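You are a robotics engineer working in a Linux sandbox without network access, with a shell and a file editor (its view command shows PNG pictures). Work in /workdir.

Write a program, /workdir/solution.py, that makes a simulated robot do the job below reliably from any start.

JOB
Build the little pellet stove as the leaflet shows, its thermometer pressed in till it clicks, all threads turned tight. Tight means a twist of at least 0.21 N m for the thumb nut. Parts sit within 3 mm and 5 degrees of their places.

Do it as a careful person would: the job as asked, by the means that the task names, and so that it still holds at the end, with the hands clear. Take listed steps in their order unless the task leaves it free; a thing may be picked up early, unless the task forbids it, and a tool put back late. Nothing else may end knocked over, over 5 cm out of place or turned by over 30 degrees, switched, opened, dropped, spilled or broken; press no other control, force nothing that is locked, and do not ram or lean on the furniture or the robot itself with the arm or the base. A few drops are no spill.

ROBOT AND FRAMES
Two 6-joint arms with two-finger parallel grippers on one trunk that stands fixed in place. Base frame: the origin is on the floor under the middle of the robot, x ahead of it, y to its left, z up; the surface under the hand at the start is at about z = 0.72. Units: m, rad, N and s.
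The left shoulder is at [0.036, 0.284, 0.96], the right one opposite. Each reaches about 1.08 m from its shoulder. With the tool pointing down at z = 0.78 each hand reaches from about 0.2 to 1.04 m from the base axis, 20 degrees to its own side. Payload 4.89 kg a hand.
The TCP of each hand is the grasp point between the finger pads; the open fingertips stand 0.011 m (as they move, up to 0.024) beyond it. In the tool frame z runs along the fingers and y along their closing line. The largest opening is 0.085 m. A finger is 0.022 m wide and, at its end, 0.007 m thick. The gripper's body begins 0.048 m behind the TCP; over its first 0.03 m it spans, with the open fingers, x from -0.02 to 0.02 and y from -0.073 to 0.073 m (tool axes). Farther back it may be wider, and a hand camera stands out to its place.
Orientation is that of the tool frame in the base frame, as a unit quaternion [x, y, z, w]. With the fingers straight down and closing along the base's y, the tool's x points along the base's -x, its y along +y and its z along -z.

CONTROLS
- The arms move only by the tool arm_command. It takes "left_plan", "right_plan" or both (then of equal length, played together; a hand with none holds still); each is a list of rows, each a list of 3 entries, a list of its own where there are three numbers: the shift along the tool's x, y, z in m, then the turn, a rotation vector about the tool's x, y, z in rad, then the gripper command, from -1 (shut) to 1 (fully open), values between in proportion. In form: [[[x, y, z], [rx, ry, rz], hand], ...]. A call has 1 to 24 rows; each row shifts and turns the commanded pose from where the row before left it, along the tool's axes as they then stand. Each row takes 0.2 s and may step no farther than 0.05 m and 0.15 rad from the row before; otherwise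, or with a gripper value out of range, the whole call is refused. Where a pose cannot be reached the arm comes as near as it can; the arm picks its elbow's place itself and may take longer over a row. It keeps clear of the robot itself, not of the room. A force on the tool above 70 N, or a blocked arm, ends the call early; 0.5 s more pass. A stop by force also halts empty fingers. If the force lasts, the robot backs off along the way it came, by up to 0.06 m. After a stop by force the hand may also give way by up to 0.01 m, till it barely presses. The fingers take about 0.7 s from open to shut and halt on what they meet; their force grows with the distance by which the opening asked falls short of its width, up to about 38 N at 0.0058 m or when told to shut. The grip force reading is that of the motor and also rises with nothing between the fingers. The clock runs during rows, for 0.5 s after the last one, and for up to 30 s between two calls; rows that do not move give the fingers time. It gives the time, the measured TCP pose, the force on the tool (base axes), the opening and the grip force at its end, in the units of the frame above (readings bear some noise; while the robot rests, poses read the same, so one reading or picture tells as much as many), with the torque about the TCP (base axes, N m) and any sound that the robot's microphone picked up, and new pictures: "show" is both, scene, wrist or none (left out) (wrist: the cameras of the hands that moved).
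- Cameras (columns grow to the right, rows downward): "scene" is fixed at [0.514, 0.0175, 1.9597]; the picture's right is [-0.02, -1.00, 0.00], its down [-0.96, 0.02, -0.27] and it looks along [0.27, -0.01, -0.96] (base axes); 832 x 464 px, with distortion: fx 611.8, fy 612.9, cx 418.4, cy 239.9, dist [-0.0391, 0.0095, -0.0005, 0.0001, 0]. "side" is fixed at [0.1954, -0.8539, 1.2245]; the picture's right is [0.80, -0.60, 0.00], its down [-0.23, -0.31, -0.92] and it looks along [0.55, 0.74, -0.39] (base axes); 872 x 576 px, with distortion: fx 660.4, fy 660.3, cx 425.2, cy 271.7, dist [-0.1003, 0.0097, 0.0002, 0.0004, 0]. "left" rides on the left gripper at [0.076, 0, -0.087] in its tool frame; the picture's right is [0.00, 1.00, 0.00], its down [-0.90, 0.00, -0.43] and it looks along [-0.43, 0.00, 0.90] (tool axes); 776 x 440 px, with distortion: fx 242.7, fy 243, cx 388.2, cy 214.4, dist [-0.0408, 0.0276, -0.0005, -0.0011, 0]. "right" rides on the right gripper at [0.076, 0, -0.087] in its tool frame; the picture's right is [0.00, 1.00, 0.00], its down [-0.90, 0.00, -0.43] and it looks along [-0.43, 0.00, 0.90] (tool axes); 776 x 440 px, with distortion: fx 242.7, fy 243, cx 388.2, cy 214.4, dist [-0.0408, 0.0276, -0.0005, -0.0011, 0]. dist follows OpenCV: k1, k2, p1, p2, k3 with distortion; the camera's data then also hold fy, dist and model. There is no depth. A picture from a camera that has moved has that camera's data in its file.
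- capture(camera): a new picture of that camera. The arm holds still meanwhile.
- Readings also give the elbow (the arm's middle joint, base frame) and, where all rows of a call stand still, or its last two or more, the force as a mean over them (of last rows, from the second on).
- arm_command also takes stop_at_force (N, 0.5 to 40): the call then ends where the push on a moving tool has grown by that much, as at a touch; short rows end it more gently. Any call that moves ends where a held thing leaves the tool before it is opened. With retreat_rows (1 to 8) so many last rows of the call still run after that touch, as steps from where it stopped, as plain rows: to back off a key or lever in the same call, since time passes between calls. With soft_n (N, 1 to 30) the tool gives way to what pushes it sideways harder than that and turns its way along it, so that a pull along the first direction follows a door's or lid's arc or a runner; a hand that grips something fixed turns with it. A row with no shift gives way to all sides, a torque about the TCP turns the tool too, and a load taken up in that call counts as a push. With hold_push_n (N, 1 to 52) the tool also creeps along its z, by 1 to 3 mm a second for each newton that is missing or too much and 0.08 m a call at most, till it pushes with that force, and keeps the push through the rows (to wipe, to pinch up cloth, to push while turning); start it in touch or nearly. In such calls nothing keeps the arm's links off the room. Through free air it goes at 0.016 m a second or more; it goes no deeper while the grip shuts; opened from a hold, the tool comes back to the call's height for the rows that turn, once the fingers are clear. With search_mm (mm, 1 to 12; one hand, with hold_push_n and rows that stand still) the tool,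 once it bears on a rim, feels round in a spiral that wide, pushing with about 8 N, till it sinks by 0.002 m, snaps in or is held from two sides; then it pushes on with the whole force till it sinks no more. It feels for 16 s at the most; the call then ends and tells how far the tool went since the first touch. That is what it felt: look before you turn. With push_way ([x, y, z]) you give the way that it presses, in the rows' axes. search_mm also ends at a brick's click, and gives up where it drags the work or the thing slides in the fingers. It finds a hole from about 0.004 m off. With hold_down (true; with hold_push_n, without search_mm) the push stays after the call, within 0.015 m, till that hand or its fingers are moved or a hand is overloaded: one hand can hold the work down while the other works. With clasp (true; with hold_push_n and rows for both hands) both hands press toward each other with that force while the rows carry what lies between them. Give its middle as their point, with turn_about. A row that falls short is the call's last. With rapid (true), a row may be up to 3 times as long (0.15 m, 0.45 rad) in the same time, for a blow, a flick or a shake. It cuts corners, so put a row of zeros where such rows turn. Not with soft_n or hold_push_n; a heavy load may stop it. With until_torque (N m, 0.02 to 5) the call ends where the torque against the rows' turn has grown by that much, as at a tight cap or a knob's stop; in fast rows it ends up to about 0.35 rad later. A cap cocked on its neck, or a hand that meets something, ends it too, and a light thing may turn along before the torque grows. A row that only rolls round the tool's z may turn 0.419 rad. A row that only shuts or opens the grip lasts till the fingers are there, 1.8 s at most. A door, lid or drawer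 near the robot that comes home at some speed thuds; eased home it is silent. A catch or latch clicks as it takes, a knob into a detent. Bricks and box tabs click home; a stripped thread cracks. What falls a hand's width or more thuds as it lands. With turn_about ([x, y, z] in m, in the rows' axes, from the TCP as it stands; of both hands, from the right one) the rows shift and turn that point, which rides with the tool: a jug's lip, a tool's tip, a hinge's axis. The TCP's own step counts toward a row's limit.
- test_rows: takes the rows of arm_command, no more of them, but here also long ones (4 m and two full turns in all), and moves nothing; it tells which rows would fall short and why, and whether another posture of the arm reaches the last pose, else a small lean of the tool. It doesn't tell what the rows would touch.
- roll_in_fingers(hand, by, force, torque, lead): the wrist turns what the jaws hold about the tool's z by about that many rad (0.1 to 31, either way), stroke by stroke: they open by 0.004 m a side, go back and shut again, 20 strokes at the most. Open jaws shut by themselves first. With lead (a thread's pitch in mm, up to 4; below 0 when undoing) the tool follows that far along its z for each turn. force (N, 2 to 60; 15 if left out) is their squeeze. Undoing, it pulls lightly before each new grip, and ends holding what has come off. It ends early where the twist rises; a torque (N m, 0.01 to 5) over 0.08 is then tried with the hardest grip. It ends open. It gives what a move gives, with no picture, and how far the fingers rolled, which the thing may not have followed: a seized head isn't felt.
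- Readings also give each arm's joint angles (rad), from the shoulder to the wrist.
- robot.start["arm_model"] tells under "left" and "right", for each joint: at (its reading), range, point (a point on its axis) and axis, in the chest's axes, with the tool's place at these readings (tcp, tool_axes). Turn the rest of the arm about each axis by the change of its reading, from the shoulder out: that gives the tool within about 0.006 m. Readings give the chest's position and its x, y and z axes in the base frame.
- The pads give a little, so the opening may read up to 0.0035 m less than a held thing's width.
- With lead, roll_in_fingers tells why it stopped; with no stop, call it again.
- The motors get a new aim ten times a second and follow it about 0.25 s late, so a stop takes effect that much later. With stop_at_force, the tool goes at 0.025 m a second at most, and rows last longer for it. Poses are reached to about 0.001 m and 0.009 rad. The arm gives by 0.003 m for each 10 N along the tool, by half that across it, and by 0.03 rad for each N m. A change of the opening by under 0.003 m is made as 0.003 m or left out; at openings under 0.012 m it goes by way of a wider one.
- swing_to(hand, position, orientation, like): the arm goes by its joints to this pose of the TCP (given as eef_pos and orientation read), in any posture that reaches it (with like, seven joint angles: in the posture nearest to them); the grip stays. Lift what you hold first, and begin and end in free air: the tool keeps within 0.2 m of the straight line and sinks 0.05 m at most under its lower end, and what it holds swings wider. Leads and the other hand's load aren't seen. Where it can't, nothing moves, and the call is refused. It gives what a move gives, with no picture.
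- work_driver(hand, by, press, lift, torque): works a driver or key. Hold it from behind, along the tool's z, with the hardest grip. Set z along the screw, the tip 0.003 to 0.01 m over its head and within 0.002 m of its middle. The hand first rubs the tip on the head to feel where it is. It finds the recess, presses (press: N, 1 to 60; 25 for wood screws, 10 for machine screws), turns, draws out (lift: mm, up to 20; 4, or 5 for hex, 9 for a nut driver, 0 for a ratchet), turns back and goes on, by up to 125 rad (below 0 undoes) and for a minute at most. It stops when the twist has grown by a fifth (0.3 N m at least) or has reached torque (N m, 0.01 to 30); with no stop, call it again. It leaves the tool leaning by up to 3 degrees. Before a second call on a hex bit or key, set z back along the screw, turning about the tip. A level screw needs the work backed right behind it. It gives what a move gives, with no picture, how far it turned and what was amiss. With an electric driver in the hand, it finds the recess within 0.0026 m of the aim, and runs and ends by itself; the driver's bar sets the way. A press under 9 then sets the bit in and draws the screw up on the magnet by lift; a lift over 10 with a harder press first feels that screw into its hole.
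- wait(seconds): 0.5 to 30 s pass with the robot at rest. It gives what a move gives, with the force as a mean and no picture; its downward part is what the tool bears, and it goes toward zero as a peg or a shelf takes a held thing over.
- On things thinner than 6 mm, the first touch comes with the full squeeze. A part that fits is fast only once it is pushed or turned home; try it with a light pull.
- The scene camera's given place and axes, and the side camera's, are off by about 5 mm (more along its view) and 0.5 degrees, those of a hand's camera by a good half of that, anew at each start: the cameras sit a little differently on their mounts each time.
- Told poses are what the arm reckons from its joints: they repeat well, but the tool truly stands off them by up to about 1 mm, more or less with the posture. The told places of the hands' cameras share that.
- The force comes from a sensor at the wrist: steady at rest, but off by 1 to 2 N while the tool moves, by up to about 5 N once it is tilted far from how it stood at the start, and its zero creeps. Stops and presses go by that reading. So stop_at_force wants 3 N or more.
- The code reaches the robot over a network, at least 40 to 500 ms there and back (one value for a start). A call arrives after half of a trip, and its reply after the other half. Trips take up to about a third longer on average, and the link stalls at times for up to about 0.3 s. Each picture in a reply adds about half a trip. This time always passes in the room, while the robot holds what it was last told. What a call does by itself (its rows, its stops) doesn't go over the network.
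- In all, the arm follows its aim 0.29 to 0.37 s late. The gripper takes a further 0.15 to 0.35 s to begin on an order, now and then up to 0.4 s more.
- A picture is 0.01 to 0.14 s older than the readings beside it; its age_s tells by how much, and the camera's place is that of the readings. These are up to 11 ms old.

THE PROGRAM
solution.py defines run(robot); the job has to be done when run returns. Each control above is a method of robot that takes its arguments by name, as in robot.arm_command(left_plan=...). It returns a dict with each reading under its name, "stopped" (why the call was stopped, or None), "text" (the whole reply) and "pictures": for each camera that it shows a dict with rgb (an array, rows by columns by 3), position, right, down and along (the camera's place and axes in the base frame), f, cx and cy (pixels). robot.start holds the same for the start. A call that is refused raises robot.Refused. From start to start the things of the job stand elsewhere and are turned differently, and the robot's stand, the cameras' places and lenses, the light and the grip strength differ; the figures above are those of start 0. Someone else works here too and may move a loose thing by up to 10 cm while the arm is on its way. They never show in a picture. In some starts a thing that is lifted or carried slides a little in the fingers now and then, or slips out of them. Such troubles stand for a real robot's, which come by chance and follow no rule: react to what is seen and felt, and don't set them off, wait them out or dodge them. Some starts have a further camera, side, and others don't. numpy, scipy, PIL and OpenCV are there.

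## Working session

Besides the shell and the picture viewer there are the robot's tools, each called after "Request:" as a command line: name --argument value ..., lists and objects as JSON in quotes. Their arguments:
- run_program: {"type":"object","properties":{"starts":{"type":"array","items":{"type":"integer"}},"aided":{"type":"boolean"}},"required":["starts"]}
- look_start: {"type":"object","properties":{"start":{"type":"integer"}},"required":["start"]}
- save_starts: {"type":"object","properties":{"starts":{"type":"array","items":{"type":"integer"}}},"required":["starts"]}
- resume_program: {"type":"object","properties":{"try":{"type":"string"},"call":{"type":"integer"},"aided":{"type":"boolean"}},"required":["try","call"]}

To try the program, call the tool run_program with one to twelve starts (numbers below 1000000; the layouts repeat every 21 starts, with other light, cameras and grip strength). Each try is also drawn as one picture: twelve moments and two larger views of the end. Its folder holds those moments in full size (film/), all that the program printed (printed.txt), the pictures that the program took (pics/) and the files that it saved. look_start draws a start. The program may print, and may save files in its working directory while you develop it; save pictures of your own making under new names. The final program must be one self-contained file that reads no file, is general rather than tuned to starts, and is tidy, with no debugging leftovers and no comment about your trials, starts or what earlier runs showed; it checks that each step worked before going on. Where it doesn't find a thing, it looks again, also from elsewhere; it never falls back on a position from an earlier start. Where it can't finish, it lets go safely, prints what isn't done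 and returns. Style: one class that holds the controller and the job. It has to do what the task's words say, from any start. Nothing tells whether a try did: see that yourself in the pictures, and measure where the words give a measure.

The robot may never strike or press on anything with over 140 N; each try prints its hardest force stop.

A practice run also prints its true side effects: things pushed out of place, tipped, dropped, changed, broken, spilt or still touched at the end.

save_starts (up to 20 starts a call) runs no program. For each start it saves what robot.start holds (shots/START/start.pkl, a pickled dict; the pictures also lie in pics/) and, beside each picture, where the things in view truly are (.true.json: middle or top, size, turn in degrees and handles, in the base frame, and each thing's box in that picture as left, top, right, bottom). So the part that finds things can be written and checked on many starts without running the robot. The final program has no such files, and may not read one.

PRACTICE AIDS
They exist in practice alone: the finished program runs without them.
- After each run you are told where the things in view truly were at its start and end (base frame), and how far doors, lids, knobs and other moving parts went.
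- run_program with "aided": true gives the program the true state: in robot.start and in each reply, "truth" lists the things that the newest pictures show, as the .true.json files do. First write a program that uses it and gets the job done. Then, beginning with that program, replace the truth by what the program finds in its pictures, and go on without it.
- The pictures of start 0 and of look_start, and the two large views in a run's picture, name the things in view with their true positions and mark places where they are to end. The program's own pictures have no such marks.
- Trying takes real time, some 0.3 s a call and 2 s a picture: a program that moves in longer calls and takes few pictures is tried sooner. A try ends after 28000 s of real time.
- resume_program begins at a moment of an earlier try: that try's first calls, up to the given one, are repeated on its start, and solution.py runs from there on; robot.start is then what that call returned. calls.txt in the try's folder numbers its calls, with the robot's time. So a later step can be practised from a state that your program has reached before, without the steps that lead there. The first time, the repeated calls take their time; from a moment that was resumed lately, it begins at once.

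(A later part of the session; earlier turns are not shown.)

```bash
cd /workdir && cat src/c_arm.py src/c_steps.py src/c_vision.py
```

```text
# ---------------------------------------------------------------- the arms

SIDES = {'left': 1, 'right': -1}
UPPER_ARM, FOREARM, WRIST_ASIDE, WRIST_AHEAD, TOOL_LENGTH = 0.425, 0.392, 0.134, 0.1, 0.2421
WIDEST = 0.085
DOWN = frame(turn=Y * np.pi)
LENS = np.array([0.076, 0, -0.087])
HAND_BALLS = np.array([(0.084, 0, -0.1, 0.026), (0.05, 0, -0.118, 0.02), (0, 0, -0.11, 0.044), (0, 0, -0.15, 0.048),
                       (0, 0, -0.195, 0.054), (0, 0, -0.242, 0.062), (0, 0, -0.27, 0.056)])


def shoulder(hand):
    return np.array([0.06, 0.42 * SIDES[hand], 0.96])


def bearing(hand, point):
    """The direction and the distance of a point from the arm's first axis."""
    way = point[:2] - shoulder(hand)[:2]
    return np.arctan2(way[1], way[0]), size(way)


def posture(hand, pose):
    """How the arm stands with its tool in this pose, and how awkward that is; None if it can't get there."""
    x, y, z = pose[:3, :3].T
    wrist = pose[:3, 3] - TOOL_LENGTH * z
    heading, radius = bearing(hand, wrist)
    if radius < 0.22:
        return None
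    swing = heading + SIDES[hand] * np.arcsin(WRIST_ASIDE / radius)
    out, aside = np.array([np.cos(swing), np.sin(swing), 0]), np.array([-np.sin(swing), np.cos(swing), 0])
    ahead = unit(Z * (z @ out) - out * z[2])
    cuff = wrist - WRIST_AHEAD * ahead + SIDES[hand] * WRIST_ASIDE * aside
    far, high = (cuff - shoulder(hand)) @ out, cuff[2] - shoulder(hand)[2]
    bend = (far ** 2 + high ** 2 - UPPER_ARM ** 2 - FOREARM ** 2) / (2 * UPPER_ARM * FOREARM)
    roll = np.arctan2(-y @ ahead, -x @ ahead)
    if not -0.93 < bend < 0.98 or abs(roll) > 2.95 or abs(z @ aside) > 0.88:
        return None
    elbow = np.arccos(bend)
    lift = np.arctan2(far, high) - np.arctan2(FOREARM * np.sin(elbow), UPPER_ARM + FOREARM * bend)
    return Record(knee=shoulder(hand) + UPPER_ARM * (out * np.sin(lift) + Z * np.cos(lift)), cuff=cuff, wrist=wrist,
                  ahead=ahead, inward=-SIDES[hand] * aside, roll=roll, elbow=elbow,
                  strain=0.05 * abs(roll) + max(0, abs(roll) - 2.6) + 1.5 * max(0, 0.55 - elbow))


def arm_balls(hand, pose):
    """Balls (x, y, z, radius) that cover the arm and the hand's camera; None if the pose is out of reach."""
    arm = posture(hand, pose)
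    if arm is None:
        return None
    links = ((shoulder(hand) + 0.138 * arm.inward, arm.knee + 0.138 * arm.inward, 7, 0.075),
             (arm.knee, arm.cuff, 8, 0.06), (arm.cuff - 0.012 * arm.inward, arm.cuff + 0.134 * arm.inward, 4, 0.06),
             (arm.wrist - 0.125 * arm.ahead, arm.wrist - 0.05 * arm.ahead, 2, 0.06))
    return np.vstack([np.c_[np.linspace(a, b, count), np.full(count, radius)] for a, b, count, radius in links]
                     + [np.c_[carry(pose, HAND_BALLS[:, :3]), HAND_BALLS[:, 3]]])


def drawn_in(hand, pose):
    """The pose itself, or the nearest one toward the arm's first axis that the arm reaches."""
    way = unit((shoulder(hand) - pose[:3, 3]) * (1, 1, 0))
    for step in np.arange(0, 0.3, 0.005):
        if posture(hand, shifted(pose, way * step)):
            return shifted(pose, way * step)
    return pose


def line(a, b):
    """Poses along the straight way from a to b."""
    count = int(max(size(a[:3, 3] - b[:3, 3]) / 0.015, angle_between(a, b) / 0.1)) + 2
    return [between(a, b, share) for share in np.linspace(0, 1, count)]


def arc(hand, a, b, laps, bulge):
    """Poses from a to b round the arm's first axis, bulging aside; the tool turns about the upright, so its load stays level."""
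    yaw = yaw_of(b @ inverse(a)) + 2 * np.pi * laps
    tilt = turn_of(inverse(frame(turn=Z * yaw) @ a) @ b)
    ends = np.array([bearing(hand, pose[:3, 3]) for pose in (a, b)])
    poses = []
    for share in np.linspace(0, 1, int(max((apart(a, b) + size(bulge)) / 0.02, np.hypot(yaw, size(tilt)) / 0.1)) + 2):
        heading, radius = ends[0] + (ends[1] - ends[0]) * share
        pose = frame(turn=Z * yaw * share) @ a @ frame(turn=tilt * share)
        pose[:2, 3] = shoulder(hand)[:2] + radius * direction(heading) + bulge * np.sin(np.pi * share)
        poses.append(pose)
    return poses


def relief(scenery, margin):
    """A function that tells how high these things stand within the margin round any points."""
    def cells(points):
        return tuple(np.rint(points[..., axis] / 0.005 + 300).astype(int).clip(0, 599) for axis in (0, 1))

    heights = np.full((600, 600), TABLE, np.float32)
    for shape, pose in scenery:
        points = carry(pose, np.vstack([shape.points, facing_surface(shape, pose, pose[:3, 3] + 9 * Z)[0]]))
        np.maximum.at(heights, cells(points), points[:, 2])
    heights = cv2.dilate(heights, cv2.getStructuringElement(cv2.MORPH_ELLIPSE, (2 * round(margin / 0.005) + 1,) * 2))
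    return lambda points: heights[cells(points)]


def rows_along(poses, step, grip):
    """Rows that lead along the poses in steps of this length at most, easing in and out."""
    spans = [max(size(a[:3, 3] - b[:3, 3]) / step, angle_between(a, b) / min(0.14, 0.02 + 3 * step), 1e-9)
             for a, b in zip(poses, poses[1:])]
    count = int(sum(spans)) + 3
    weights = np.cumsum([0] + [min(k + 1, count - k, 3) for k in range(count)])
    places = np.interp(weights / weights[-1] * sum(spans), np.cumsum([0] + spans), np.arange(len(poses)))
    stops = [between(poses[k], poses[k + 1], place - k)
             for place, k in zip(places, np.minimum(places.astype(int), len(spans) - 1))]
    moves = [inverse(a) @ b for a, b in zip(stops, stops[1:])]
    return [[move[:3, 3].tolist(), turn_of(move).tolist(), grip] for move in moves]


def fingertip(opening):
    """How far the fingertips stand beyond the TCP."""
    return np.sqrt(0.0575 ** 2 - (opening / 2 - 0.0057) ** 2) - 0.033


@cache
def gripper(opening):
    """The gripper's model in the tool's frame."""
    pad, tip = opening / 2 / MM, fingertip(opening) / MM
    finger = np.array([(0, 0), (7, 0), (17, -28), (33, -50), (0, -50)]) + (pad, tip)
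    links = [(pad + 14, tip - 42), (pad + 34, tip - 48), (70, -78), (45, -92), (4, -78), (pad, tip - 46)]
    return model([tube(44, (-250, -80), BLACK), box((-20, 20), (-40, 40), (-80, -48), BLACK),
                  *mirrored(lambda s: [prism(np.multiply(outline, (s, 1)), 0, -half, half, BLACK)
                                       for outline, half in ((finger, 11.5), (links, 20))])], 8)


def hold(point, heading, width, beyond, floor=-99, cost=0.0):
    """A way to take a part (mm): the pads meet it at the point and reach so far beyond, but not below the floor."""
    return Record(point=np.array(point) * MM, heading=heading, width=width * MM, beyond=beyond * MM, floor=floor * MM,
                  cost=cost)


def all_round(level, *measures):
    return [hold((0, 0, level), heading, *measures) for heading in np.radians(np.arange(0, 180, 15))]


ACROSS = np.pi / 2
HOLDS = {
    'base': [hold((-130.2, 0, 38), ACROSS, 4, 5)],
    'brick': [hold((0, 0, 17), 0, 50, 5, 11)],
    'guard': [hold((0, y, 44), ACROSS, 3, 8, cost=abs(y) / 400) for y in (0, -25, 25, -50, 50, -70, 70)],
    'grate': mirrored(lambda s: [hold((s * 26.5, 0, 28), ACROSS, 3, 8), hold((0, s * 63.5, 28), 0, 3, 8, cost=0.15)]),
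    'hood': [hold((12, 0, 124), 0, 17.4, 9), hold((12, 0, 124), ACROSS, 70, 9, cost=0.3)],
    'nut': all_round(10, 28, 6, 3),
    'thermometer': all_round(31, 34, 5, 21),
    'front': [hold((-14.5, 0, 84), 0, 49, 9)],
    'hopper': all_round(45, 56, 10),
    'lid': all_round(20, 19, 6),
    'chimney': all_round(85, 46, 12),
    'cowl': all_round(30, 54, 7)}


@cache
def grasps(name):
    """The tool's poses in a part's frame that take it, upright and leaning about the fingers' closing line."""
    found = []
    for way, flip, lean in product(HOLDS[name], (0, np.pi), np.radians(np.arange(-60, 61, 7.5))):
        pads = frame(way.point, Z * (way.heading + flip)) @ frame(turn=Y * lean) @ DOWN
        for back in np.arange(0, way.beyond + 0.004, 0.001):
            pose = pads @ frame(Z * (way.beyond - back - fingertip(way.width)))
            points = carry(pose, gripper(way.width + 0.005).points)
            if points[:, 2].min() > way.floor and distance(SHAPES[name], points).min() > 0.001:
                found.append(Record(pose=pose, width=way.width, lean=abs(lean), cost=way.cost + abs(lean)))
                break
    return found


# ---------------------------------------------------------------- the leaflet

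def seat(name, place, depth, on='base', above=None, drop=0):
    """A step (mm): the part's place on the base, how deep it goes in, what it sits on, and how far it falls at last."""
    return Record(name=name, place=frame(np.array(place) * MM), depth=depth * MM, on=on, drop=drop * MM,
                  above=(above or depth + 25) * MM, most_lean=0.0 if name == 'nut' else 9.0)


STEPS = [*(seat('brick', (-37.05, y, 30), 14, drop=3) for y in (76.4, -76.4)),
         *(seat('brick', (-37.05, y, 30), 22, drop=11) for y in (25.5, -25.5)),
         seat('guard', (60.15, 0, 30), 14), seat('grate', (100.9, 0, 30), 8), seat('hood', (0, 0, 30), 26, above=85),
         *(seat('nut', (0, y, 85), 13) for y in (140, -140)),
         seat('thermometer', (-29, -46, 112), 25, 'hood'), seat('front', (-141.2, 0, 30), 26),
         seat('hopper', (101, 0, 117.5), 12.5, 'hood'), seat('lid', (101, 0, 166.5), 8, 'hopper'),
         seat('chimney', (-91, 0, 130), 14.5, 'hood'), seat('cowl', (-91, 0, 218), 12, 'chimney')]
BACK, LIFT, RELEASE = 0.07, 0.025, 0.009


# ---------------------------------------------------------------- pictures

def camera_pose(view):
    """Where the camera stood: its told place with the correction found for its mount."""
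    return view.told @ view.mount.fix


def project(view, points):
    """The pixels of points that are given in the camera's frame."""
    x, y = (points[:, :2] / np.maximum(points[:, 2:], 1e-3)).T
    k1, k2, p1, p2, k3 = view.dist
    r2 = np.minimum(x * x + y * y, view.widest)
    gain = 1 + r2 * (k1 + r2 * (k2 + r2 * k3))
    return np.c_[x * gain + 2 * p1 * x * y + p2 * (r2 + 2 * x * x),
                 y * gain + 2 * p2 * x * y + p1 * (r2 + 2 * y * y)] * view.focal + view.centre


def make_view(picture, mount, hands):
    """A picture with its camera's data, and the hands (model, pose) that may hide things in it."""
    u, _, vt = np.linalg.svd(np.array([picture['right'], picture['down'], picture['along']], float).T)
    told = frame(picture['position'])
    told[:3, :3] = u @ vt
    image = cv2.GaussianBlur(np.asarray(picture['rgb'], np.float32), (0, 0), 0.7)
    focal = np.array([picture['f'], picture.get('fy', picture['f'])])
    centre = np.array([picture['cx'], picture['cy']])
    return Record(image=image + 12, told=told, mount=mount, hands=hands, focal=focal, centre=centre, grey=None,
                  dist=np.array(picture.get('dist', np.zeros(5)), float), widest=1.2 * np.sum((centre / focal) ** 2))


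def sample(image, pixels):
    """The picture's values at these pixels, an array of any shape by two."""
    listed = pixels.reshape(len(pixels), -1, 2).astype(np.float32)
    values = cv2.remap(image, listed, None, cv2.INTER_LINEAR, borderMode=cv2.BORDER_REPLICATE)
    return values.reshape(*pixels.shape[:-1], -1)


def shades(view, points):
    """The logarithms of the picture's colours at these points (base frame), an array of any shape by three."""
    pixels = project(view, carry(inverse(camera_pose(view)), points.reshape(-1, 3)))
    return np.log(sample(view.image, pixels.reshape(*points.shape[:-1], 2)))


def commonest(shade):
    """The middle of the densest cluster among these shades."""
    spots = np.c_[shade[:, [0, 2]] - shade[:, 1:2], shade.mean(1) / 5]
    near = size(spots[:, None] - spots[None]) < 0.045
    return np.median(shade[near[near.sum(1).argmax()]], 0)


def likeness(view, shade, paint, upward):
    """How much these shades look like a paint (0 to 1) on a face whose normal points so far upward."""
    red, green, blue = np.moveaxis(shade - view.grey, -1, 0)
    colour = np.stack([red - green, blue - green, (red + green + blue) / 3 + 0.35 * (upward < 0.5)], -1)
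    return np.exp(-0.5 * np.mean(((colour - COLOURS[paint, :3]) / COLOURS[paint, 3:]) ** 2, -1))


def in_sight(view, points, others=(), border=4):
    """Which points (base frame) lie in the picture, hidden neither by a hand nor by the other things."""
    camera = camera_pose(view)
    local = carry(inverse(camera), points)
    pixels = project(view, local)
    rows, columns = view.image.shape[:2]
    seen = (local[:, 2] > 0.03) & np.all((pixels > border) & (pixels < (columns - border, rows - border)), 1)
    for shape, pose in (*view.hands, *others):
        if seen.any():
            eye = carry(inverse(pose), camera[:3, 3])
            rays = carry(inverse(pose), points[seen]) - eye
            seen[seen] = trace(shape, eye, unit(rays))[0] > size(rays) - 0.002
    return seen


def facing_edges(shape, pose, eye):
    """The model's edge points that show from the eye, with their tangents and the directions across them.

    Each also has the sign of the contrast expected across it (0: unknown), and tells whether the paint changes there.
    """
    eye = carry(inverse(pose), eye)
    points, tangents = outline_points(shape, eye)
    reach = size(points - eye)
    across = np.cross(unit(points - eye), tangents)
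    slant = size(across)
    across = unit(across)
    (d0, n0, p0), (d1, n1, p1) = (trace(shape, eye, unit(points + across * side - eye)) for side in (-2e-4, 2e-4))
    nearer = np.minimum(d0, d1)
    bold = (p0 != p1) | np.isinf(d0 + d1)
    shows = bold | (abs(d0.clip(0, 9) - d1.clip(0, 9)) > 0.004) | (np.sum(n0 * n1, 1) < 0.9)
    keep = (nearer - reach < 0.003) & (reach - nearer < 0.0045) & (slant > 0.25) & shows
    tones = [np.where(np.isfinite(d), TONES[p] + 0.5 * (n @ pose[2, :3] - 1), 0.0)
             for d, n, p in ((d0, n0, p0), (d1, n1, p1))]
    contrast = np.nan_to_num(tones[1] - tones[0])
    return [values[keep] for values in (points, tangents, across, np.sign(contrast) * (abs(contrast) > 0.3), bold)]


def facing_surface(shape, pose, eye, count=400):
    """Points spread over the side of the model that shows from the eye, with their paints and how they face up."""
    eye = carry(inverse(pose), eye)
    rays = unit(np.random.default_rng(0).uniform(shape.low, shape.high, (count, 3)) - eye)
    depths, normals, paints = trace(shape, eye, rays)
    hit = np.isfinite(depths)
    return eye + rays[hit] * depths[hit, None], paints[hit], normals[hit] @ pose[2, :3]


def visible_edges(view, shape, pose, others=()):
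    """Those facing edges that lie in the view and that nothing hides."""
    *facing, _ = facing_edges(shape, pose, camera_pose(view)[:3, 3])
    seen = in_sight(view, carry(pose, facing[0]), others)
    points, tangents, across, sign = (values[seen] for values in facing)
    return Record(view=view, points=points, tangents=tangents, across=across, sign=sign, part=seen.sum() / max(1, len(seen)))


def edge_pixels(edges, pose, camera=None):
    """Where the edge points fall in their view, and the unit normals of the edges there."""
    local = inverse(camera_pose(edges.view) if camera is None else camera) @ pose
    pixels, ahead, aside = (project(edges.view, carry(local, edges.points + 1e-4 * way))
                            for way in (0, edges.tangents, edges.across))
    normals = unit(ahead - pixels)[:, ::-1] * (1, -1)
    return pixels, normals * np.sign(np.sum(normals * (aside - pixels), 1))[:, None]


def edge_profiles(edges, pixels, normals, reach):
    """How strongly the picture shows the expected edge at each half pixel along each normal."""
    steps = np.arange(-reach - 1, reach + 1.1, 0.5)
    lines = pixels[:, None] + steps[:, None] * normals[:, None]
    along = normals[:, None, ::-1] * (1, -1)
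    values = sum(sample(edges.view.image, lines + k * along) for k in (-1.5, 0, 1.5)) / 3
    level = cv2.blur(values, (21, 1), borderType=cv2.BORDER_REFLECT)
    slope = (values[:, 2:] - values[:, :-2]) / level[:, 1:-1]
    grey = slope.mean(2)
    colour = (size(slope - grey[..., None]) - 0.012).clip(0)
    grey = np.where(edges.sign[:, None] == 0, abs(grey), (grey * edges.sign[:, None]).clip(0))
    return steps[1:-1], np.hypot(grey, colour)


def match_edges(edges, pose, reach):
    """For each edge point the pixel of the best edge near it, its normal, how clear it is (0 to 1) and the profile."""
    pixels, normals = edge_pixels(edges, pose)
    steps, strength = edge_profiles(edges, pixels, normals, reach)
    before, middle, after = strength[:, :-2], strength[:, 1:-1], strength[:, 2:]
    clear = np.where((middle >= before) & (middle > after), middle ** 2 / (middle ** 2 + FAINT ** 2), 0)
    best = np.argmax(clear * middle ** 0.25 * np.exp(-0.7 * (steps[1:-1] / reach) ** 2), 1)
    before, middle, after, clear = (v[np.arange(len(best)), best] for v in (before, middle, after, clear))
    offset = steps[1:-1][best] + (0.25 * (before - after) / np.minimum(before - 2 * middle + after, -1e-9)).clip(-1, 1)
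    return pixels + normals * offset[:, None], normals, clear, strength


def best_jump(strength, slopes, spread, reach):
    """Among many trial steps the one that brings most edge points onto edges."""
    widths = np.linalg.cholesky(np.linalg.inv(slopes.T @ slopes / len(slopes) * (3 / reach) ** 2 + np.diag(spread ** -2.0)))
    random = np.random.default_rng(0)
    trials = random.normal(size=(2500, len(spread))) * random.uniform(0, 1.5, (2500, 1)) @ widths.T
    places = np.rint(2 * (trials @ slopes.T + reach)).astype(int).clip(0, strength.shape[1] - 1)
    return trials[(strength / (strength + 4 * FAINT))[np.arange(len(slopes)), places].sum(1).argmax()]


def fit(views, shape, pose, slack, others=(), reaches=(5, 2.5, 1.5), calibrate=False, pivot=None):
    """Moves the model till its edges lie on those of the pictures.

    slack is how far it may shift and turn along the axes of pivot (left out: level axes at its own origin). With
    calibrate the cameras' mounts are corrected too. Gives the pose and the share of the edge points that were found.
    """
    pivot = frame(pose[:3, 3], Z * yaw_of(pose)) if pivot is None else pivot
    mounts = list({id(v.mount): v.mount for v in views}.values()) if calibrate else []
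    spread = np.concatenate([slack] + [m.slack for m in mounts])
    free = np.flatnonzero(spread)
    start, state, share = inverse(pivot) @ pose, np.zeros(len(spread)), 0.0
    for k, mount in enumerate(mounts, 1):
        state[6 * k:6 * k + 6] = *mount.fix[:3, 3], *turn_of(mount.fix)

    def apply(values):
        for k, mount in enumerate(mounts, 1):
            mount.fix = frame(*values[6 * k:6 * k + 6].reshape(2, 3))
        return pivot @ frame(values[:3], values[3:6]) @ start

    def misses(values):
        moved = apply(values)
        return np.concatenate([np.sum((project(e.view, carry(inverse(camera_pose(e.view)) @ moved, e.points))
                                       - found) * normals, 1) for e, (found, normals, *_) in zip(all_edges, matches)])

    for reach in reaches:
        all_edges = [e for e in (visible_edges(v, shape, pose, others) for v in views) if len(e.points) > 5]
        if not all_edges:
            return pose, 0.0
        matches = [match_edges(e, pose, reach) for e in all_edges]
        clear = np.concatenate([m[2] for m in matches])
        miss = misses(state)
        slopes = np.array([(misses(state + 1e-5 * np.eye(len(state))[k]) - miss) / 1e-5 for k in free]).T
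        step = np.zeros(len(free))
        if reach > 3.5 and not calibrate:
            step = best_jump(np.vstack([m[3] for m in matches]), slopes, spread[free], reach)
        else:
            for _ in range(6):
                weights = clear / (1 + ((miss + slopes @ step) / (0.35 * reach)) ** 2) ** 2
                step = -np.linalg.solve((slopes.T * weights) @ slopes + np.diag(spread[free] ** -2.0),
                                        (slopes.T * weights) @ miss + state[free] / spread[free] ** 2)
        state[free] += step
        pose = apply(state)
        share = float(np.mean(clear * (abs(miss + slopes @ step) < 1.0)))
    return pose, share


def colour_match(views, shape, pose, others=()):
    """How well the model's paints agree with the pictures (0 to 1)."""
    likes = [[]]
    for view in views:
        points, paints, upward = facing_surface(shape, pose, camera_pose(view)[:3, 3])
        points = carry(pose, points)
        likes.append(likeness(view, shades(view, points), paints, upward)[in_sight(view, points, others)])
    likes = np.concatenate(likes)
    return likes.sum() / max(1, len(likes))


def propose(view, shape, rest, angles, area, half):
    """Poses of a model that lies on the table as rest says, turned by one of the angles: the likeliest first.

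    The search covers half[0] by half[1] to either side of the pose area. The picture is laid flat at the heights of
    the model's points, and each of them votes with the edge or the colour that it finds there.
    """
    radius = size(carry(rest, shape.points)[:, :2]).max()
    cell = max(0.0025, radius / 30)
    rim = int(radius / cell) + 2
    xs, ys = (np.arange(-int(h / cell) - rim, int(h / cell) + rim + 1) * cell for h in half)
    ground = carry(area, np.stack(np.meshgrid(xs, ys, 0.0, indexing='ij'), -1)[:, :, 0])
    inner = ground[rim:-rim, rim:-rim]
    eye = camera_pose(view)[:3, 3]

    @cache
    def layer(level):
        points = ground + Z * level
        coarse = in_sight(view, points[::4, ::4].reshape(-1, 3)).reshape(points[::4, ::4].shape[:2])
        shade = shades(view, points)
        slopes = [cv2.Sobel(shade, cv2.CV_32F, dx, 1 - dx) / 8 for dx in (0, 1)]
        return shade, slopes, coarse.repeat(4, 0).repeat(4, 1)[:len(xs), :len(ys)]

    @cache
    def edge_cue(level, sector):
        _, (along_x, along_y), seen = layer(level)
        cos, sin = np.cos(sector * np.pi / 12), np.sin(sector * np.pi / 12)
        strength = (size(along_y * cos - along_x * sin) - 1.5 * size(along_x * cos + along_y * sin)).clip(0)
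        return np.where(seen, strength / (strength + 0.06), 0.15).astype(np.float32)

    @cache
    def paint_cue(level, paint, upward):
        shade, _, seen = layer(level)
        return np.where(seen, likeness(view, shade, paint, upward), 0.3).astype(np.float32)

    def votes(points, cue, *keys):
        total = np.zeros(inner.shape[:2], np.float32)
        chosen = np.linspace(0, len(points) - 1, min(60, len(points))).astype(int)
        for k in chosen:
            row, column = np.rint(points[k, :2] / cell).astype(int) + rim
            level = round(points[k, 2] / 2 / cell) * 2 * cell
            total += cue(level, *(key[k] for key in keys))[row:row + len(total), column:column + total.shape[1]]
        return total / max(1, len(chosen))

    scores = []
    for angle in angles:
        lying = frame(turn=Z * angle) @ rest
        points, tangents, _, _, bold = facing_edges(shape, area @ lying, eye)
        tangents = tangents @ lying[:3, :3].T
        level = bold & (abs(tangents[:, 2]) < 0.4)
        sectors = np.rint(np.arctan2(tangents[level, 1], tangents[level, 0]) * 12 / np.pi).astype(int) % 12
        surface, paints, upward = facing_surface(shape, area @ lying, eye)
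        scores.append(votes(carry(lying, points[level]), edge_cue, sectors)
                      * votes(carry(lying, surface), paint_cue, paints, upward > 0.5))
    best, turns = np.max(scores, 0), np.argmax(scores, 0)
    while best.max() > 0.1:
        row, column = np.unravel_index(best.argmax(), best.shape)
        yield area @ frame((xs[row + rim], ys[column + rim], 0), Z * angles[turns[row, column]]) @ rest
        best[size(inner - inner[row, column]) < 0.02] = 0
```

```bash
cd /workdir && cat src/d_control.py src/e_find.py
```

```text
# ---------------------------------------------------------------- the robot at work

FAST, CARRYING, NEAR, FEELING, CREEPING = 0.045, 0.03, 0.012, 0.003, 0.001  # lengths of a row
STILL = [0, 0, 0]


class StoveBuilder:
    """The controller and the job. One hand works at a time; a setback in a step is raised as a RuntimeError."""

    def __init__(self, robot):
        self.robot = robot
        self.hand, self.load, self.in_hand = 'left', None, None
        self.opening = dict.fromkeys(SIDES, WIDEST)
        self.mounts = {camera: Record(fix=np.eye(4), slack=np.repeat((shift, turn), 3)) for camera, shift, turn
                       in (('left', 0.003, 0.005), ('right', 0.003, 0.005), ('scene', 0.006, 0.009))}
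        self.things, self.table, self.base = [], None, None
        self.note(robot.start)
        self.middle = (self.tools['left'][:3, 3] + self.tools['right'][:3, 3]) / 2
        self.rests = {hand: self.rest_pose(hand, bearing(hand, self.tools[hand][:3, 3])[0]) for hand in SIDES}

    # ------------------------------------------------------------ moving

    @property
    def tool(self):
        return self.tools[self.hand]

    def note(self, reply):
        """Keeps the readings of a reply."""
        self.reply = reply
        self.tools = {hand: frame(reply[f'{hand}_eef_pos'], Rotation.from_quat(reply[f'{hand}_orientation']).as_rotvec())
                      for hand in SIDES}
        self.width, self.force = reply[f'{self.hand}_gripper_width'], np.array(reply[f'{self.hand}_contact_force'])
        if self.load:
            self.load.pose = self.tool @ self.in_hand

    def grip_command(self):
        return 2 * self.opening[self.hand] / WIDEST - 1

    def play(self, rows, **options):
        """Plays rows on the working hand. Tells why it was stopped, if it was."""
        for first in range(0, len(rows), 24):
            self.note(self.robot.arm_command(**{f'{self.hand}_plan': rows[first:first + 24]}, **options))
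            if self.load and self.width < self.held_width - 0.0025:
                lost, self.load = self.load, None
                lost.known = False
                raise RuntimeError(f'the {lost.name} slipped out of the fingers')
            if self.reply['stopped']:
                return self.reply['stopped']
        return None

    def stand(self, rows=2, **options):
        return self.play([[STILL, STILL, self.grip_command()]] * rows, **options)

    def move(self, goal, step=NEAR, **options):
        """Goes straight to the goal. Tells why it was stopped, if it was."""
        if not posture(self.hand, goal):
            raise RuntimeError('a pose is out of reach')
        return self.play(rows_along([self.tool, goal], step, self.grip_command()), **options)

    def settle(self, goal):
        """Brings the load to the goal as nearly as the arm's steps of a millimetre allow."""
        if self.move(goal @ inverse(self.in_hand), 0.005, stop_at_force=6):
            return
        for _ in range(2):
            shift = np.round((goal - self.load.pose)[:3, 3] / 0.00105) * MM * (1, 1, 0)
            turn = turn_of(inverse(self.tool) @ goal @ inverse(self.in_hand))
            turn *= abs(turn) > 0.006
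            if shift.any() or turn.any():
                self.play([[(shift @ self.tool[:3, :3]).tolist(), turn.tolist(), self.grip_command()],
                           [STILL, STILL, self.grip_command()]])
        LOG('    miss', POSE(inverse(goal) @ self.load.pose)) #D

    def set_fingers(self, opening):
        self.opening[self.hand] = min(WIDEST, opening)
        self.stand(1)

    def release(self, opening):
        self.load = None
        self.set_fingers(opening)

    def clearance(self, hand, poses, opening, load=None, in_hand=None, without=()):
        """The least gap between the arm, with its load, and all else in these poses; -1 if one is out of reach."""
        points = gripper(round(opening, 3)).points
        if load:
            points = np.vstack([points, carry(in_hand, load.shape.points[::2])])
        arms = [arm_balls(hand, pose) for pose in poses]
        if any(arm is None for arm in arms):
            return -1.0
        balls = np.vstack(arms + [np.c_[carry(pose, points), np.zeros(len(points))] for pose in poses])
        other = 'left' if hand == 'right' else 'right'
        idle = np.vstack([arm_balls(other, self.rests[other]), (*self.rests[other][:3, 3], 0.075), (0, 0, 0.9, 0.17)])
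        outer = np.vstack([arm[9:] for arm in arms] + [(*pose[:3, 3], 0.075) for pose in poses])
        gap = np.min(size(outer[:, None, :3] - idle[:, :3]) - outer[:, 3:] - idle[:, 3])
        for shape, pose in self.scenery(load, *without) + self.room():
            local = carry(inverse(pose), balls[:, :3])
            near = np.max(np.maximum(shape.low - local, local - shape.high), 1) < balls[:, 3] + 0.04
            if near.any():
                gap = min(gap, np.min(distance(shape, local[near]) - balls[near, 3]))
        return min(gap, 0.04)

    def route(self, goal):
        """Poses along a clear way to the goal. An empty hand keeps well up; a load stays low and off other things."""
        hand, opening, start = self.hand, max(self.width, self.opening[self.hand]), self.tool
        gap = partial(self.clearance, hand, opening=opening, load=self.load, in_hand=self.in_hand)
        needs = [min(0.01, gap([end])) - 0.003 for end in (start, goal)]
        if apart(start, goal) < 0.04 and angle_between(start, goal) < 0.4 and gap(line(start, goal)) > min(needs):
            return line(start, goal)
        rims = HAND_BALLS[:, None, :3] + HAND_BALLS[:, None, 3:] * np.array([X, -X, Y, -Y, Z])
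        carried = carry(self.in_hand, self.load.shape.points) if self.load else np.zeros((1, 3))
        hanging = np.vstack([carried, gripper(round(opening, 3)).points[::2], *rims])
        floor, slope = (TABLE, 1.5) if self.load else (TABLE + 0.11, 0.5)
        ground = relief(self.scenery(self.load), 0.02 if self.load else 0.035)

        def way(laps, spare, bulge):
            poses = np.array([drawn_in(hand, shifted(pose, Z * (max(start[2, 3], goal[2, 3]) - pose[2, 3])))
                              for pose in arc(hand, start, goal, laps, bulge)])
            places = poses[:, :3, 3]
            offsets = hanging @ poses[:, :3, :3].transpose(0, 2, 1)
            under = ground(places[:, None] + offsets).clip(floor)
            levels = np.max(under + spare - offsets[..., 2], 1)
            levels[[0, -1]] = np.maximum(levels[[0, -1]], (start[2, 3], goal[2, 3]))
            gone = np.cumsum(size(np.diff(places, axis=0, prepend=places[:1])))
            levels = cv2.dilate(levels, np.ones(3)).ravel()
            places[:, 2] = np.max(levels - slope * abs(gone[:, None] - gone), 1)
            risk = places[:, 2] - TABLE + 0.1 * (under[:, :len(carried)].max(1) > floor + 0.005)
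            if self.load:
                risk += np.any(abs(carry(inverse(self.table), places)[:, :2]) > np.subtract(TABLE_HALF, 0.05), 1)
            return np.diff(gone) @ (0.05 + risk[1:]), poses

        bulges = [np.zeros(2)] + [length * direction(k * np.pi / 4) for length in (0.07, 0.15, 0.25) for k in range(8)]
        for spare, laps in product((0.02, 0.07, 0.14), (0, 1, -1)):
            if not all(posture(hand, drawn_in(hand, shifted(pose, Z * (0.95 - pose[2, 3]))))
                       for pose in arc(hand, start, goal, laps, bulges[0])[2:-2:2]):
                continue
            ways = (way(laps, spare, bulge) for bulge in bulges)
            for _, poses in sorted(ways, key=lambda way: way[0]) if self.load else ways:
                across = [drawn_in(hand, pose) for pose in poses]
                up, down = line(start, across[0]), line(across[-1], goal)
                if gap(up) > needs[0] and gap(down) > needs[1] and gap(across) > min(0.012, gap([up[-1], down[0]]) - 0.003) > 0:
                    return up + across + down
        raise RuntimeError('there is no clear way')

    def travel(self, goal):
        if self.play(rows_along(self.route(goal), CARRYING if self.load else FAST, self.grip_command())):
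            raise RuntimeError('the arm was stopped on its way')

    @staticmethod
    def rest_pose(hand, heading):
        return flat(*shoulder(hand)[:2], heading, 1.08) @ frame(X * 0.29, Z * 0.45 * SIDES[hand]) @ DOWN

    def rest(self):
        """Takes the working hand out of the way."""
        self.opening[self.hand] = WIDEST if self.width > 0.06 else self.opening[self.hand]
        if size(self.tool[:3, 3] - self.rests[self.hand][:3, 3]) > 0.02:
            self.travel(self.rests[self.hand])

    def use(self, hand):
        if hand != self.hand:
            self.rest()
            self.hand = hand
            self.note(self.reply)

    # ------------------------------------------------------------ looking

    def view_of(self, camera, picture):
        hands = [camera] if camera in SIDES else SIDES
        view = make_view(picture, self.mounts[camera], [
            (gripper(round(min(WIDEST, self.reply[f'{hand}_gripper_width']), 3)), self.tools[hand]) for hand in hands])
        area, half = (flat(*self.middle[:2]), (0.3, 0.3)) if self.table is None else (self.table, TABLE_HALF)
        eye = camera_pose(view)
        rays = np.c_[np.random.default_rng(0).uniform(-1, 1, (1200, 2)) * view.centre / view.focal, np.ones(1200)] @ eye[:3, :3].T
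        ground = eye[:3, 3] + rays * (TABLE - eye[2, 3]) / rays[:, 2:]
        ground = ground[in_sight(view, ground)]
        bare = np.all(abs(carry(inverse(area), ground)[:, :2]) < half, 1) & in_sight(view, ground, self.scenery() + self.room())
        view.grey = commonest(shades(view, ground[bare] if bare.sum() > 20 else ground))
        return view

    def look(self):
        """A picture of the working hand's camera, taken at rest."""
        self.stand(show='wrist')
        return self.view_of(self.hand, self.reply['pictures'][self.hand])

    def overview(self):
        self.rest()
        return self.view_of('scene', self.robot.capture(camera='scene')['pictures']['scene'])

    def scenery(self, *without):
        """The models and poses of the known things, which may hide others."""
        return [(t.shape, t.pose) for t in self.things if t.known and not among(t, without)]

    def room(self):
        return [] if self.table is None else [(ROOM, self.table)]

    def hands_for(self, point):
        return sorted(SIDES, key=lambda hand: bearing(hand, point)[1] - 0.1 * (hand == self.hand))

    def look_at(self, point, reach, hands=None, roll=0.0):
        """Brings a hand's camera to this distance from the point and takes a picture; None if no hand can."""
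        hands = hands or self.hands_for(point)
        for lean, hand, turn in product(np.radians(np.arange(0, 61, 15)), hands, (0, 0.5, -0.5)):
            heading = bearing(hand, point)[0] + 0.15 * SIDES[hand] + turn
            pose = frame(turn=Z * heading) @ frame(turn=Y * -lean) @ frame(turn=Z * roll) @ DOWN
            pose[:3, 3] = point - pose[:3, :3] @ (LENS + reach * np.array([-0.17, 0, 0.985]))
            if self.clearance(hand, [pose], WIDEST) > 0.025:
                self.use(hand)
                self.opening[hand] = WIDEST
                self.travel(pose)
                return self.look()
        return None

    def rate(self, thing, view, pose):
        """Fits a loose thing to a view from this pose on. Gives the pose and how surely the thing is there (0 to 1)."""
        spins = thing.name in ROUND and lean_of(pose) < 0.3
        slack = 0.01, 0.01, 0.0003, 0, 0.05 * (thing.name in PLATE_PLACES), 0 if spins else 0.06
        others = self.scenery(thing)
        found, share = fit([view], thing.shape, pose, slack, others, (10, 5, 2.5, 1.5))
        shown = visible_edges(view, thing.shape, found, others).part
        sureness = share * colour_match([view], thing.shape, found, others) * min(1.0, shown / 0.35)
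        return shifted(found, Z * (pose[2, 3] - found[2, 3])), sureness

    def is_vacant(self, thing, pose):
        """Whether no other known thing is where this one would be."""
        own = footprint(thing.shape, [pose], 0)
        if pose[2, 3] > TABLE + 0.02:
            return True
        racked = thing.name in (*PLATE_PLACES, 'rack')
        others = [footprint(t.shape, [t.pose], 0) for t in self.things
                  if t is not thing and t.known and not (racked and t.name in (*PLATE_PLACES, 'rack'))]
        return all(overlap(own, other) < 0.3 * min(cv2.contourArea(own), cv2.contourArea(other)) for other in others)

    def find(self, thing, view, area, half, rests=(np.eye(4),), swing=np.pi, guesses=()):
        """Searches an area of the view for a thing, turned by swing at most. Tells whether it is there."""
        poses = list(guesses)
        for rest in rests:
            sides = LIKE_SIDES.get(thing.name, 1) if lean_of(rest) < 0.3 else 1
            steps = int(min(swing, np.pi / sides) / 0.07) if sides < 24 else 0
            proposed = propose(view, thing.shape, rest, np.arange(-steps, steps + 1) * 0.07, area, half)
            poses += islice((pose for pose in islice(proposed, 60) if self.is_vacant(thing, pose)), 3)
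        if rests and swing == np.pi and thing.name in ('base', 'hood', 'full rack'):
            poses += [pose @ frame(turn=Z * np.pi) for pose in poses[:2]]
        rated = [self.rate(thing, view, pose) for pose in poses]
        pose, sureness = max((r for r in rated if self.is_vacant(thing, r[0])), key=lambda r: r[1], default=(None, 0))
        LOG(f'  find {thing.name} {sureness:.2f} of', np.round([r[1] for r in rated], 2), POSE(pose), TRUE(thing.name, pose)) #D
        if sureness > 0.4:
            thing.pose, thing.known = pose, True
        return sureness > 0.4

    def find_near(self, thing, view):
        """Finds a thing at or near its last place, and brings the places of its neighbours up to date."""
        area = ground_of(thing.pose)
        rests = [inverse(area) @ thing.pose]
        found = (self.find(thing, view, area, (0, 0), (), guesses=[thing.pose])
                 or self.find(thing, view, area, (0.025, 0.025), rests, 0.15)
                 or self.find(thing, view, area, (0.13, 0.13), rests))
        for other in self.things:
            if other is not thing and other.known and not other.seated and apart(other.pose, area) < 0.2:
                pose, sureness = self.rate(other, view, other.pose)
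                other.pose = pose if sureness > 0.55 else other.pose
        return found

    def search(self, thing, view=None):
        """Looks for a thing all over the table: from above, then with the hands' cameras."""
        thing.known = False
        area, half = (flat(*self.middle[:2]), (0.6, 0.6)) if self.table is None else (self.table, TABLE_HALF)
        LOG('search', thing.name) #D
        if self.find(thing, view or self.overview(), area, half):
            return
        spots = carry(area, [(x, y, 0.03) for x in (-0.28, -0.05, 0.2) for y in (-0.42, -0.14, 0.14, 0.42)])
        for spot in sorted(spots, key=lambda spot: size(spot - thing.pose[:3, 3])):
            view = self.look_at(spot, 0.33)
            if view and self.find(thing, view, flat(*spot[:2], yaw_of(area)), (0.2, 0.22)):
                return
        raise RuntimeError(f'the {thing.name} is nowhere to be seen')

    def add(self, name, pose=None):
        thing = Record(name=name, shape=SHAPES[name], known=pose is not None, seated=False,
                       pose=flat(*self.middle[:2]) if pose is None else pose)
        self.things.append(thing)
        return thing

    def find_table(self, view):
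        """Fits the table's outline round the base, and picks resting places for the hands that keep off the wall."""
        self.table, share = fit([view], TOP, ground_of(self.base.pose), (0.01, 0.01, 0, 0, 0, 0.01), self.scenery())
        LOG('table', POSE(inverse(self.base.pose) @ self.table), round(share, 2)) #D
        for hand in SIDES:
            poses = (self.rest_pose(hand, heading * SIDES[hand]) for heading in np.arange(-0.3, -1.2, -0.15))
            self.rests[hand] = next((p for p in poses if self.clearance(hand, [p], WIDEST) > 0.035), self.rests[hand])

    def survey(self):
        """Finds the base, the table and all the parts."""
        for hand in SIDES:
            self.use(hand)
            self.rest()
        view = self.overview()
        self.base = self.add('base')
        self.search(self.base, view)
        self.find_table(view)
        for hand in SIDES:
            self.hand = hand
            self.note(self.reply)
            self.rest()
        seen = self.base.pose
        self.find_base()
        self.base.seated, self.base.place = True, np.eye(4)
        view.mount.fix = inverse(view.told) @ self.base.pose @ inverse(seen) @ camera_pose(view)
        fit([view], self.base.shape, self.base.pose, np.zeros(6), reaches=(3, 2, 1.5), calibrate=True)
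        self.find_table(view)
        view = self.overview()
        missing = []
        for name in ('hood', 'full rack', *['brick'] * 4, 'grate', 'hopper', 'nut', 'nut', 'stand', 'lid', 'thermometer',
                     'cowl', 'chimney'):
            if not self.find(self.add(name), view, self.table, TABLE_HALF):
                missing.append(self.things[-1])
        for thing in missing:
            self.search(thing, view)
        rack = self.named('full rack')[0]
        rack.name, rack.shape = 'rack', SHAPES['rack']
        for name, place in PLATE_PLACES.items():
            self.add(name, rack.pose @ place)

    def named(self, name):
        return [thing for thing in self.things if thing.name == name]

    def find_base(self):
        for reach in (0.27, 0.33):
            view = self.look_at(carry(self.base.pose, (0, 0, 0.03)), reach)
            if view and self.find_near(self.base, view):
                return
        raise RuntimeError('the base does not show where it should be')

    def calibrate(self, hand):
        """Finds how a hand's camera truly sits, from pictures of the base with the hand turned to all sides."""
        middle = carry(self.base.pose, (0, 0, 0.03))
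        views = [self.look_at(middle, reach, [hand], roll) for reach, roll in ((0.2, 1.9), (0.3, 0.6), (0.2, -0.6), (0.27, -1.9))]
        views = [view for view in views if view]
        if len(views) > 2:
            pose, share = fit(views, self.base.shape, self.base.pose, (0.01, 0.01, 0, 0, 0, 0.05), self.scenery(self.base),
                              (9, 7, 5, 4, 3, 2, 1.5, 1.5), calibrate=True)
            LOG('calibrated', hand, len(views), round(share, 2), POSE(self.mounts[hand].fix), POSE(pose)) #D
            self.base.pose = pose
```

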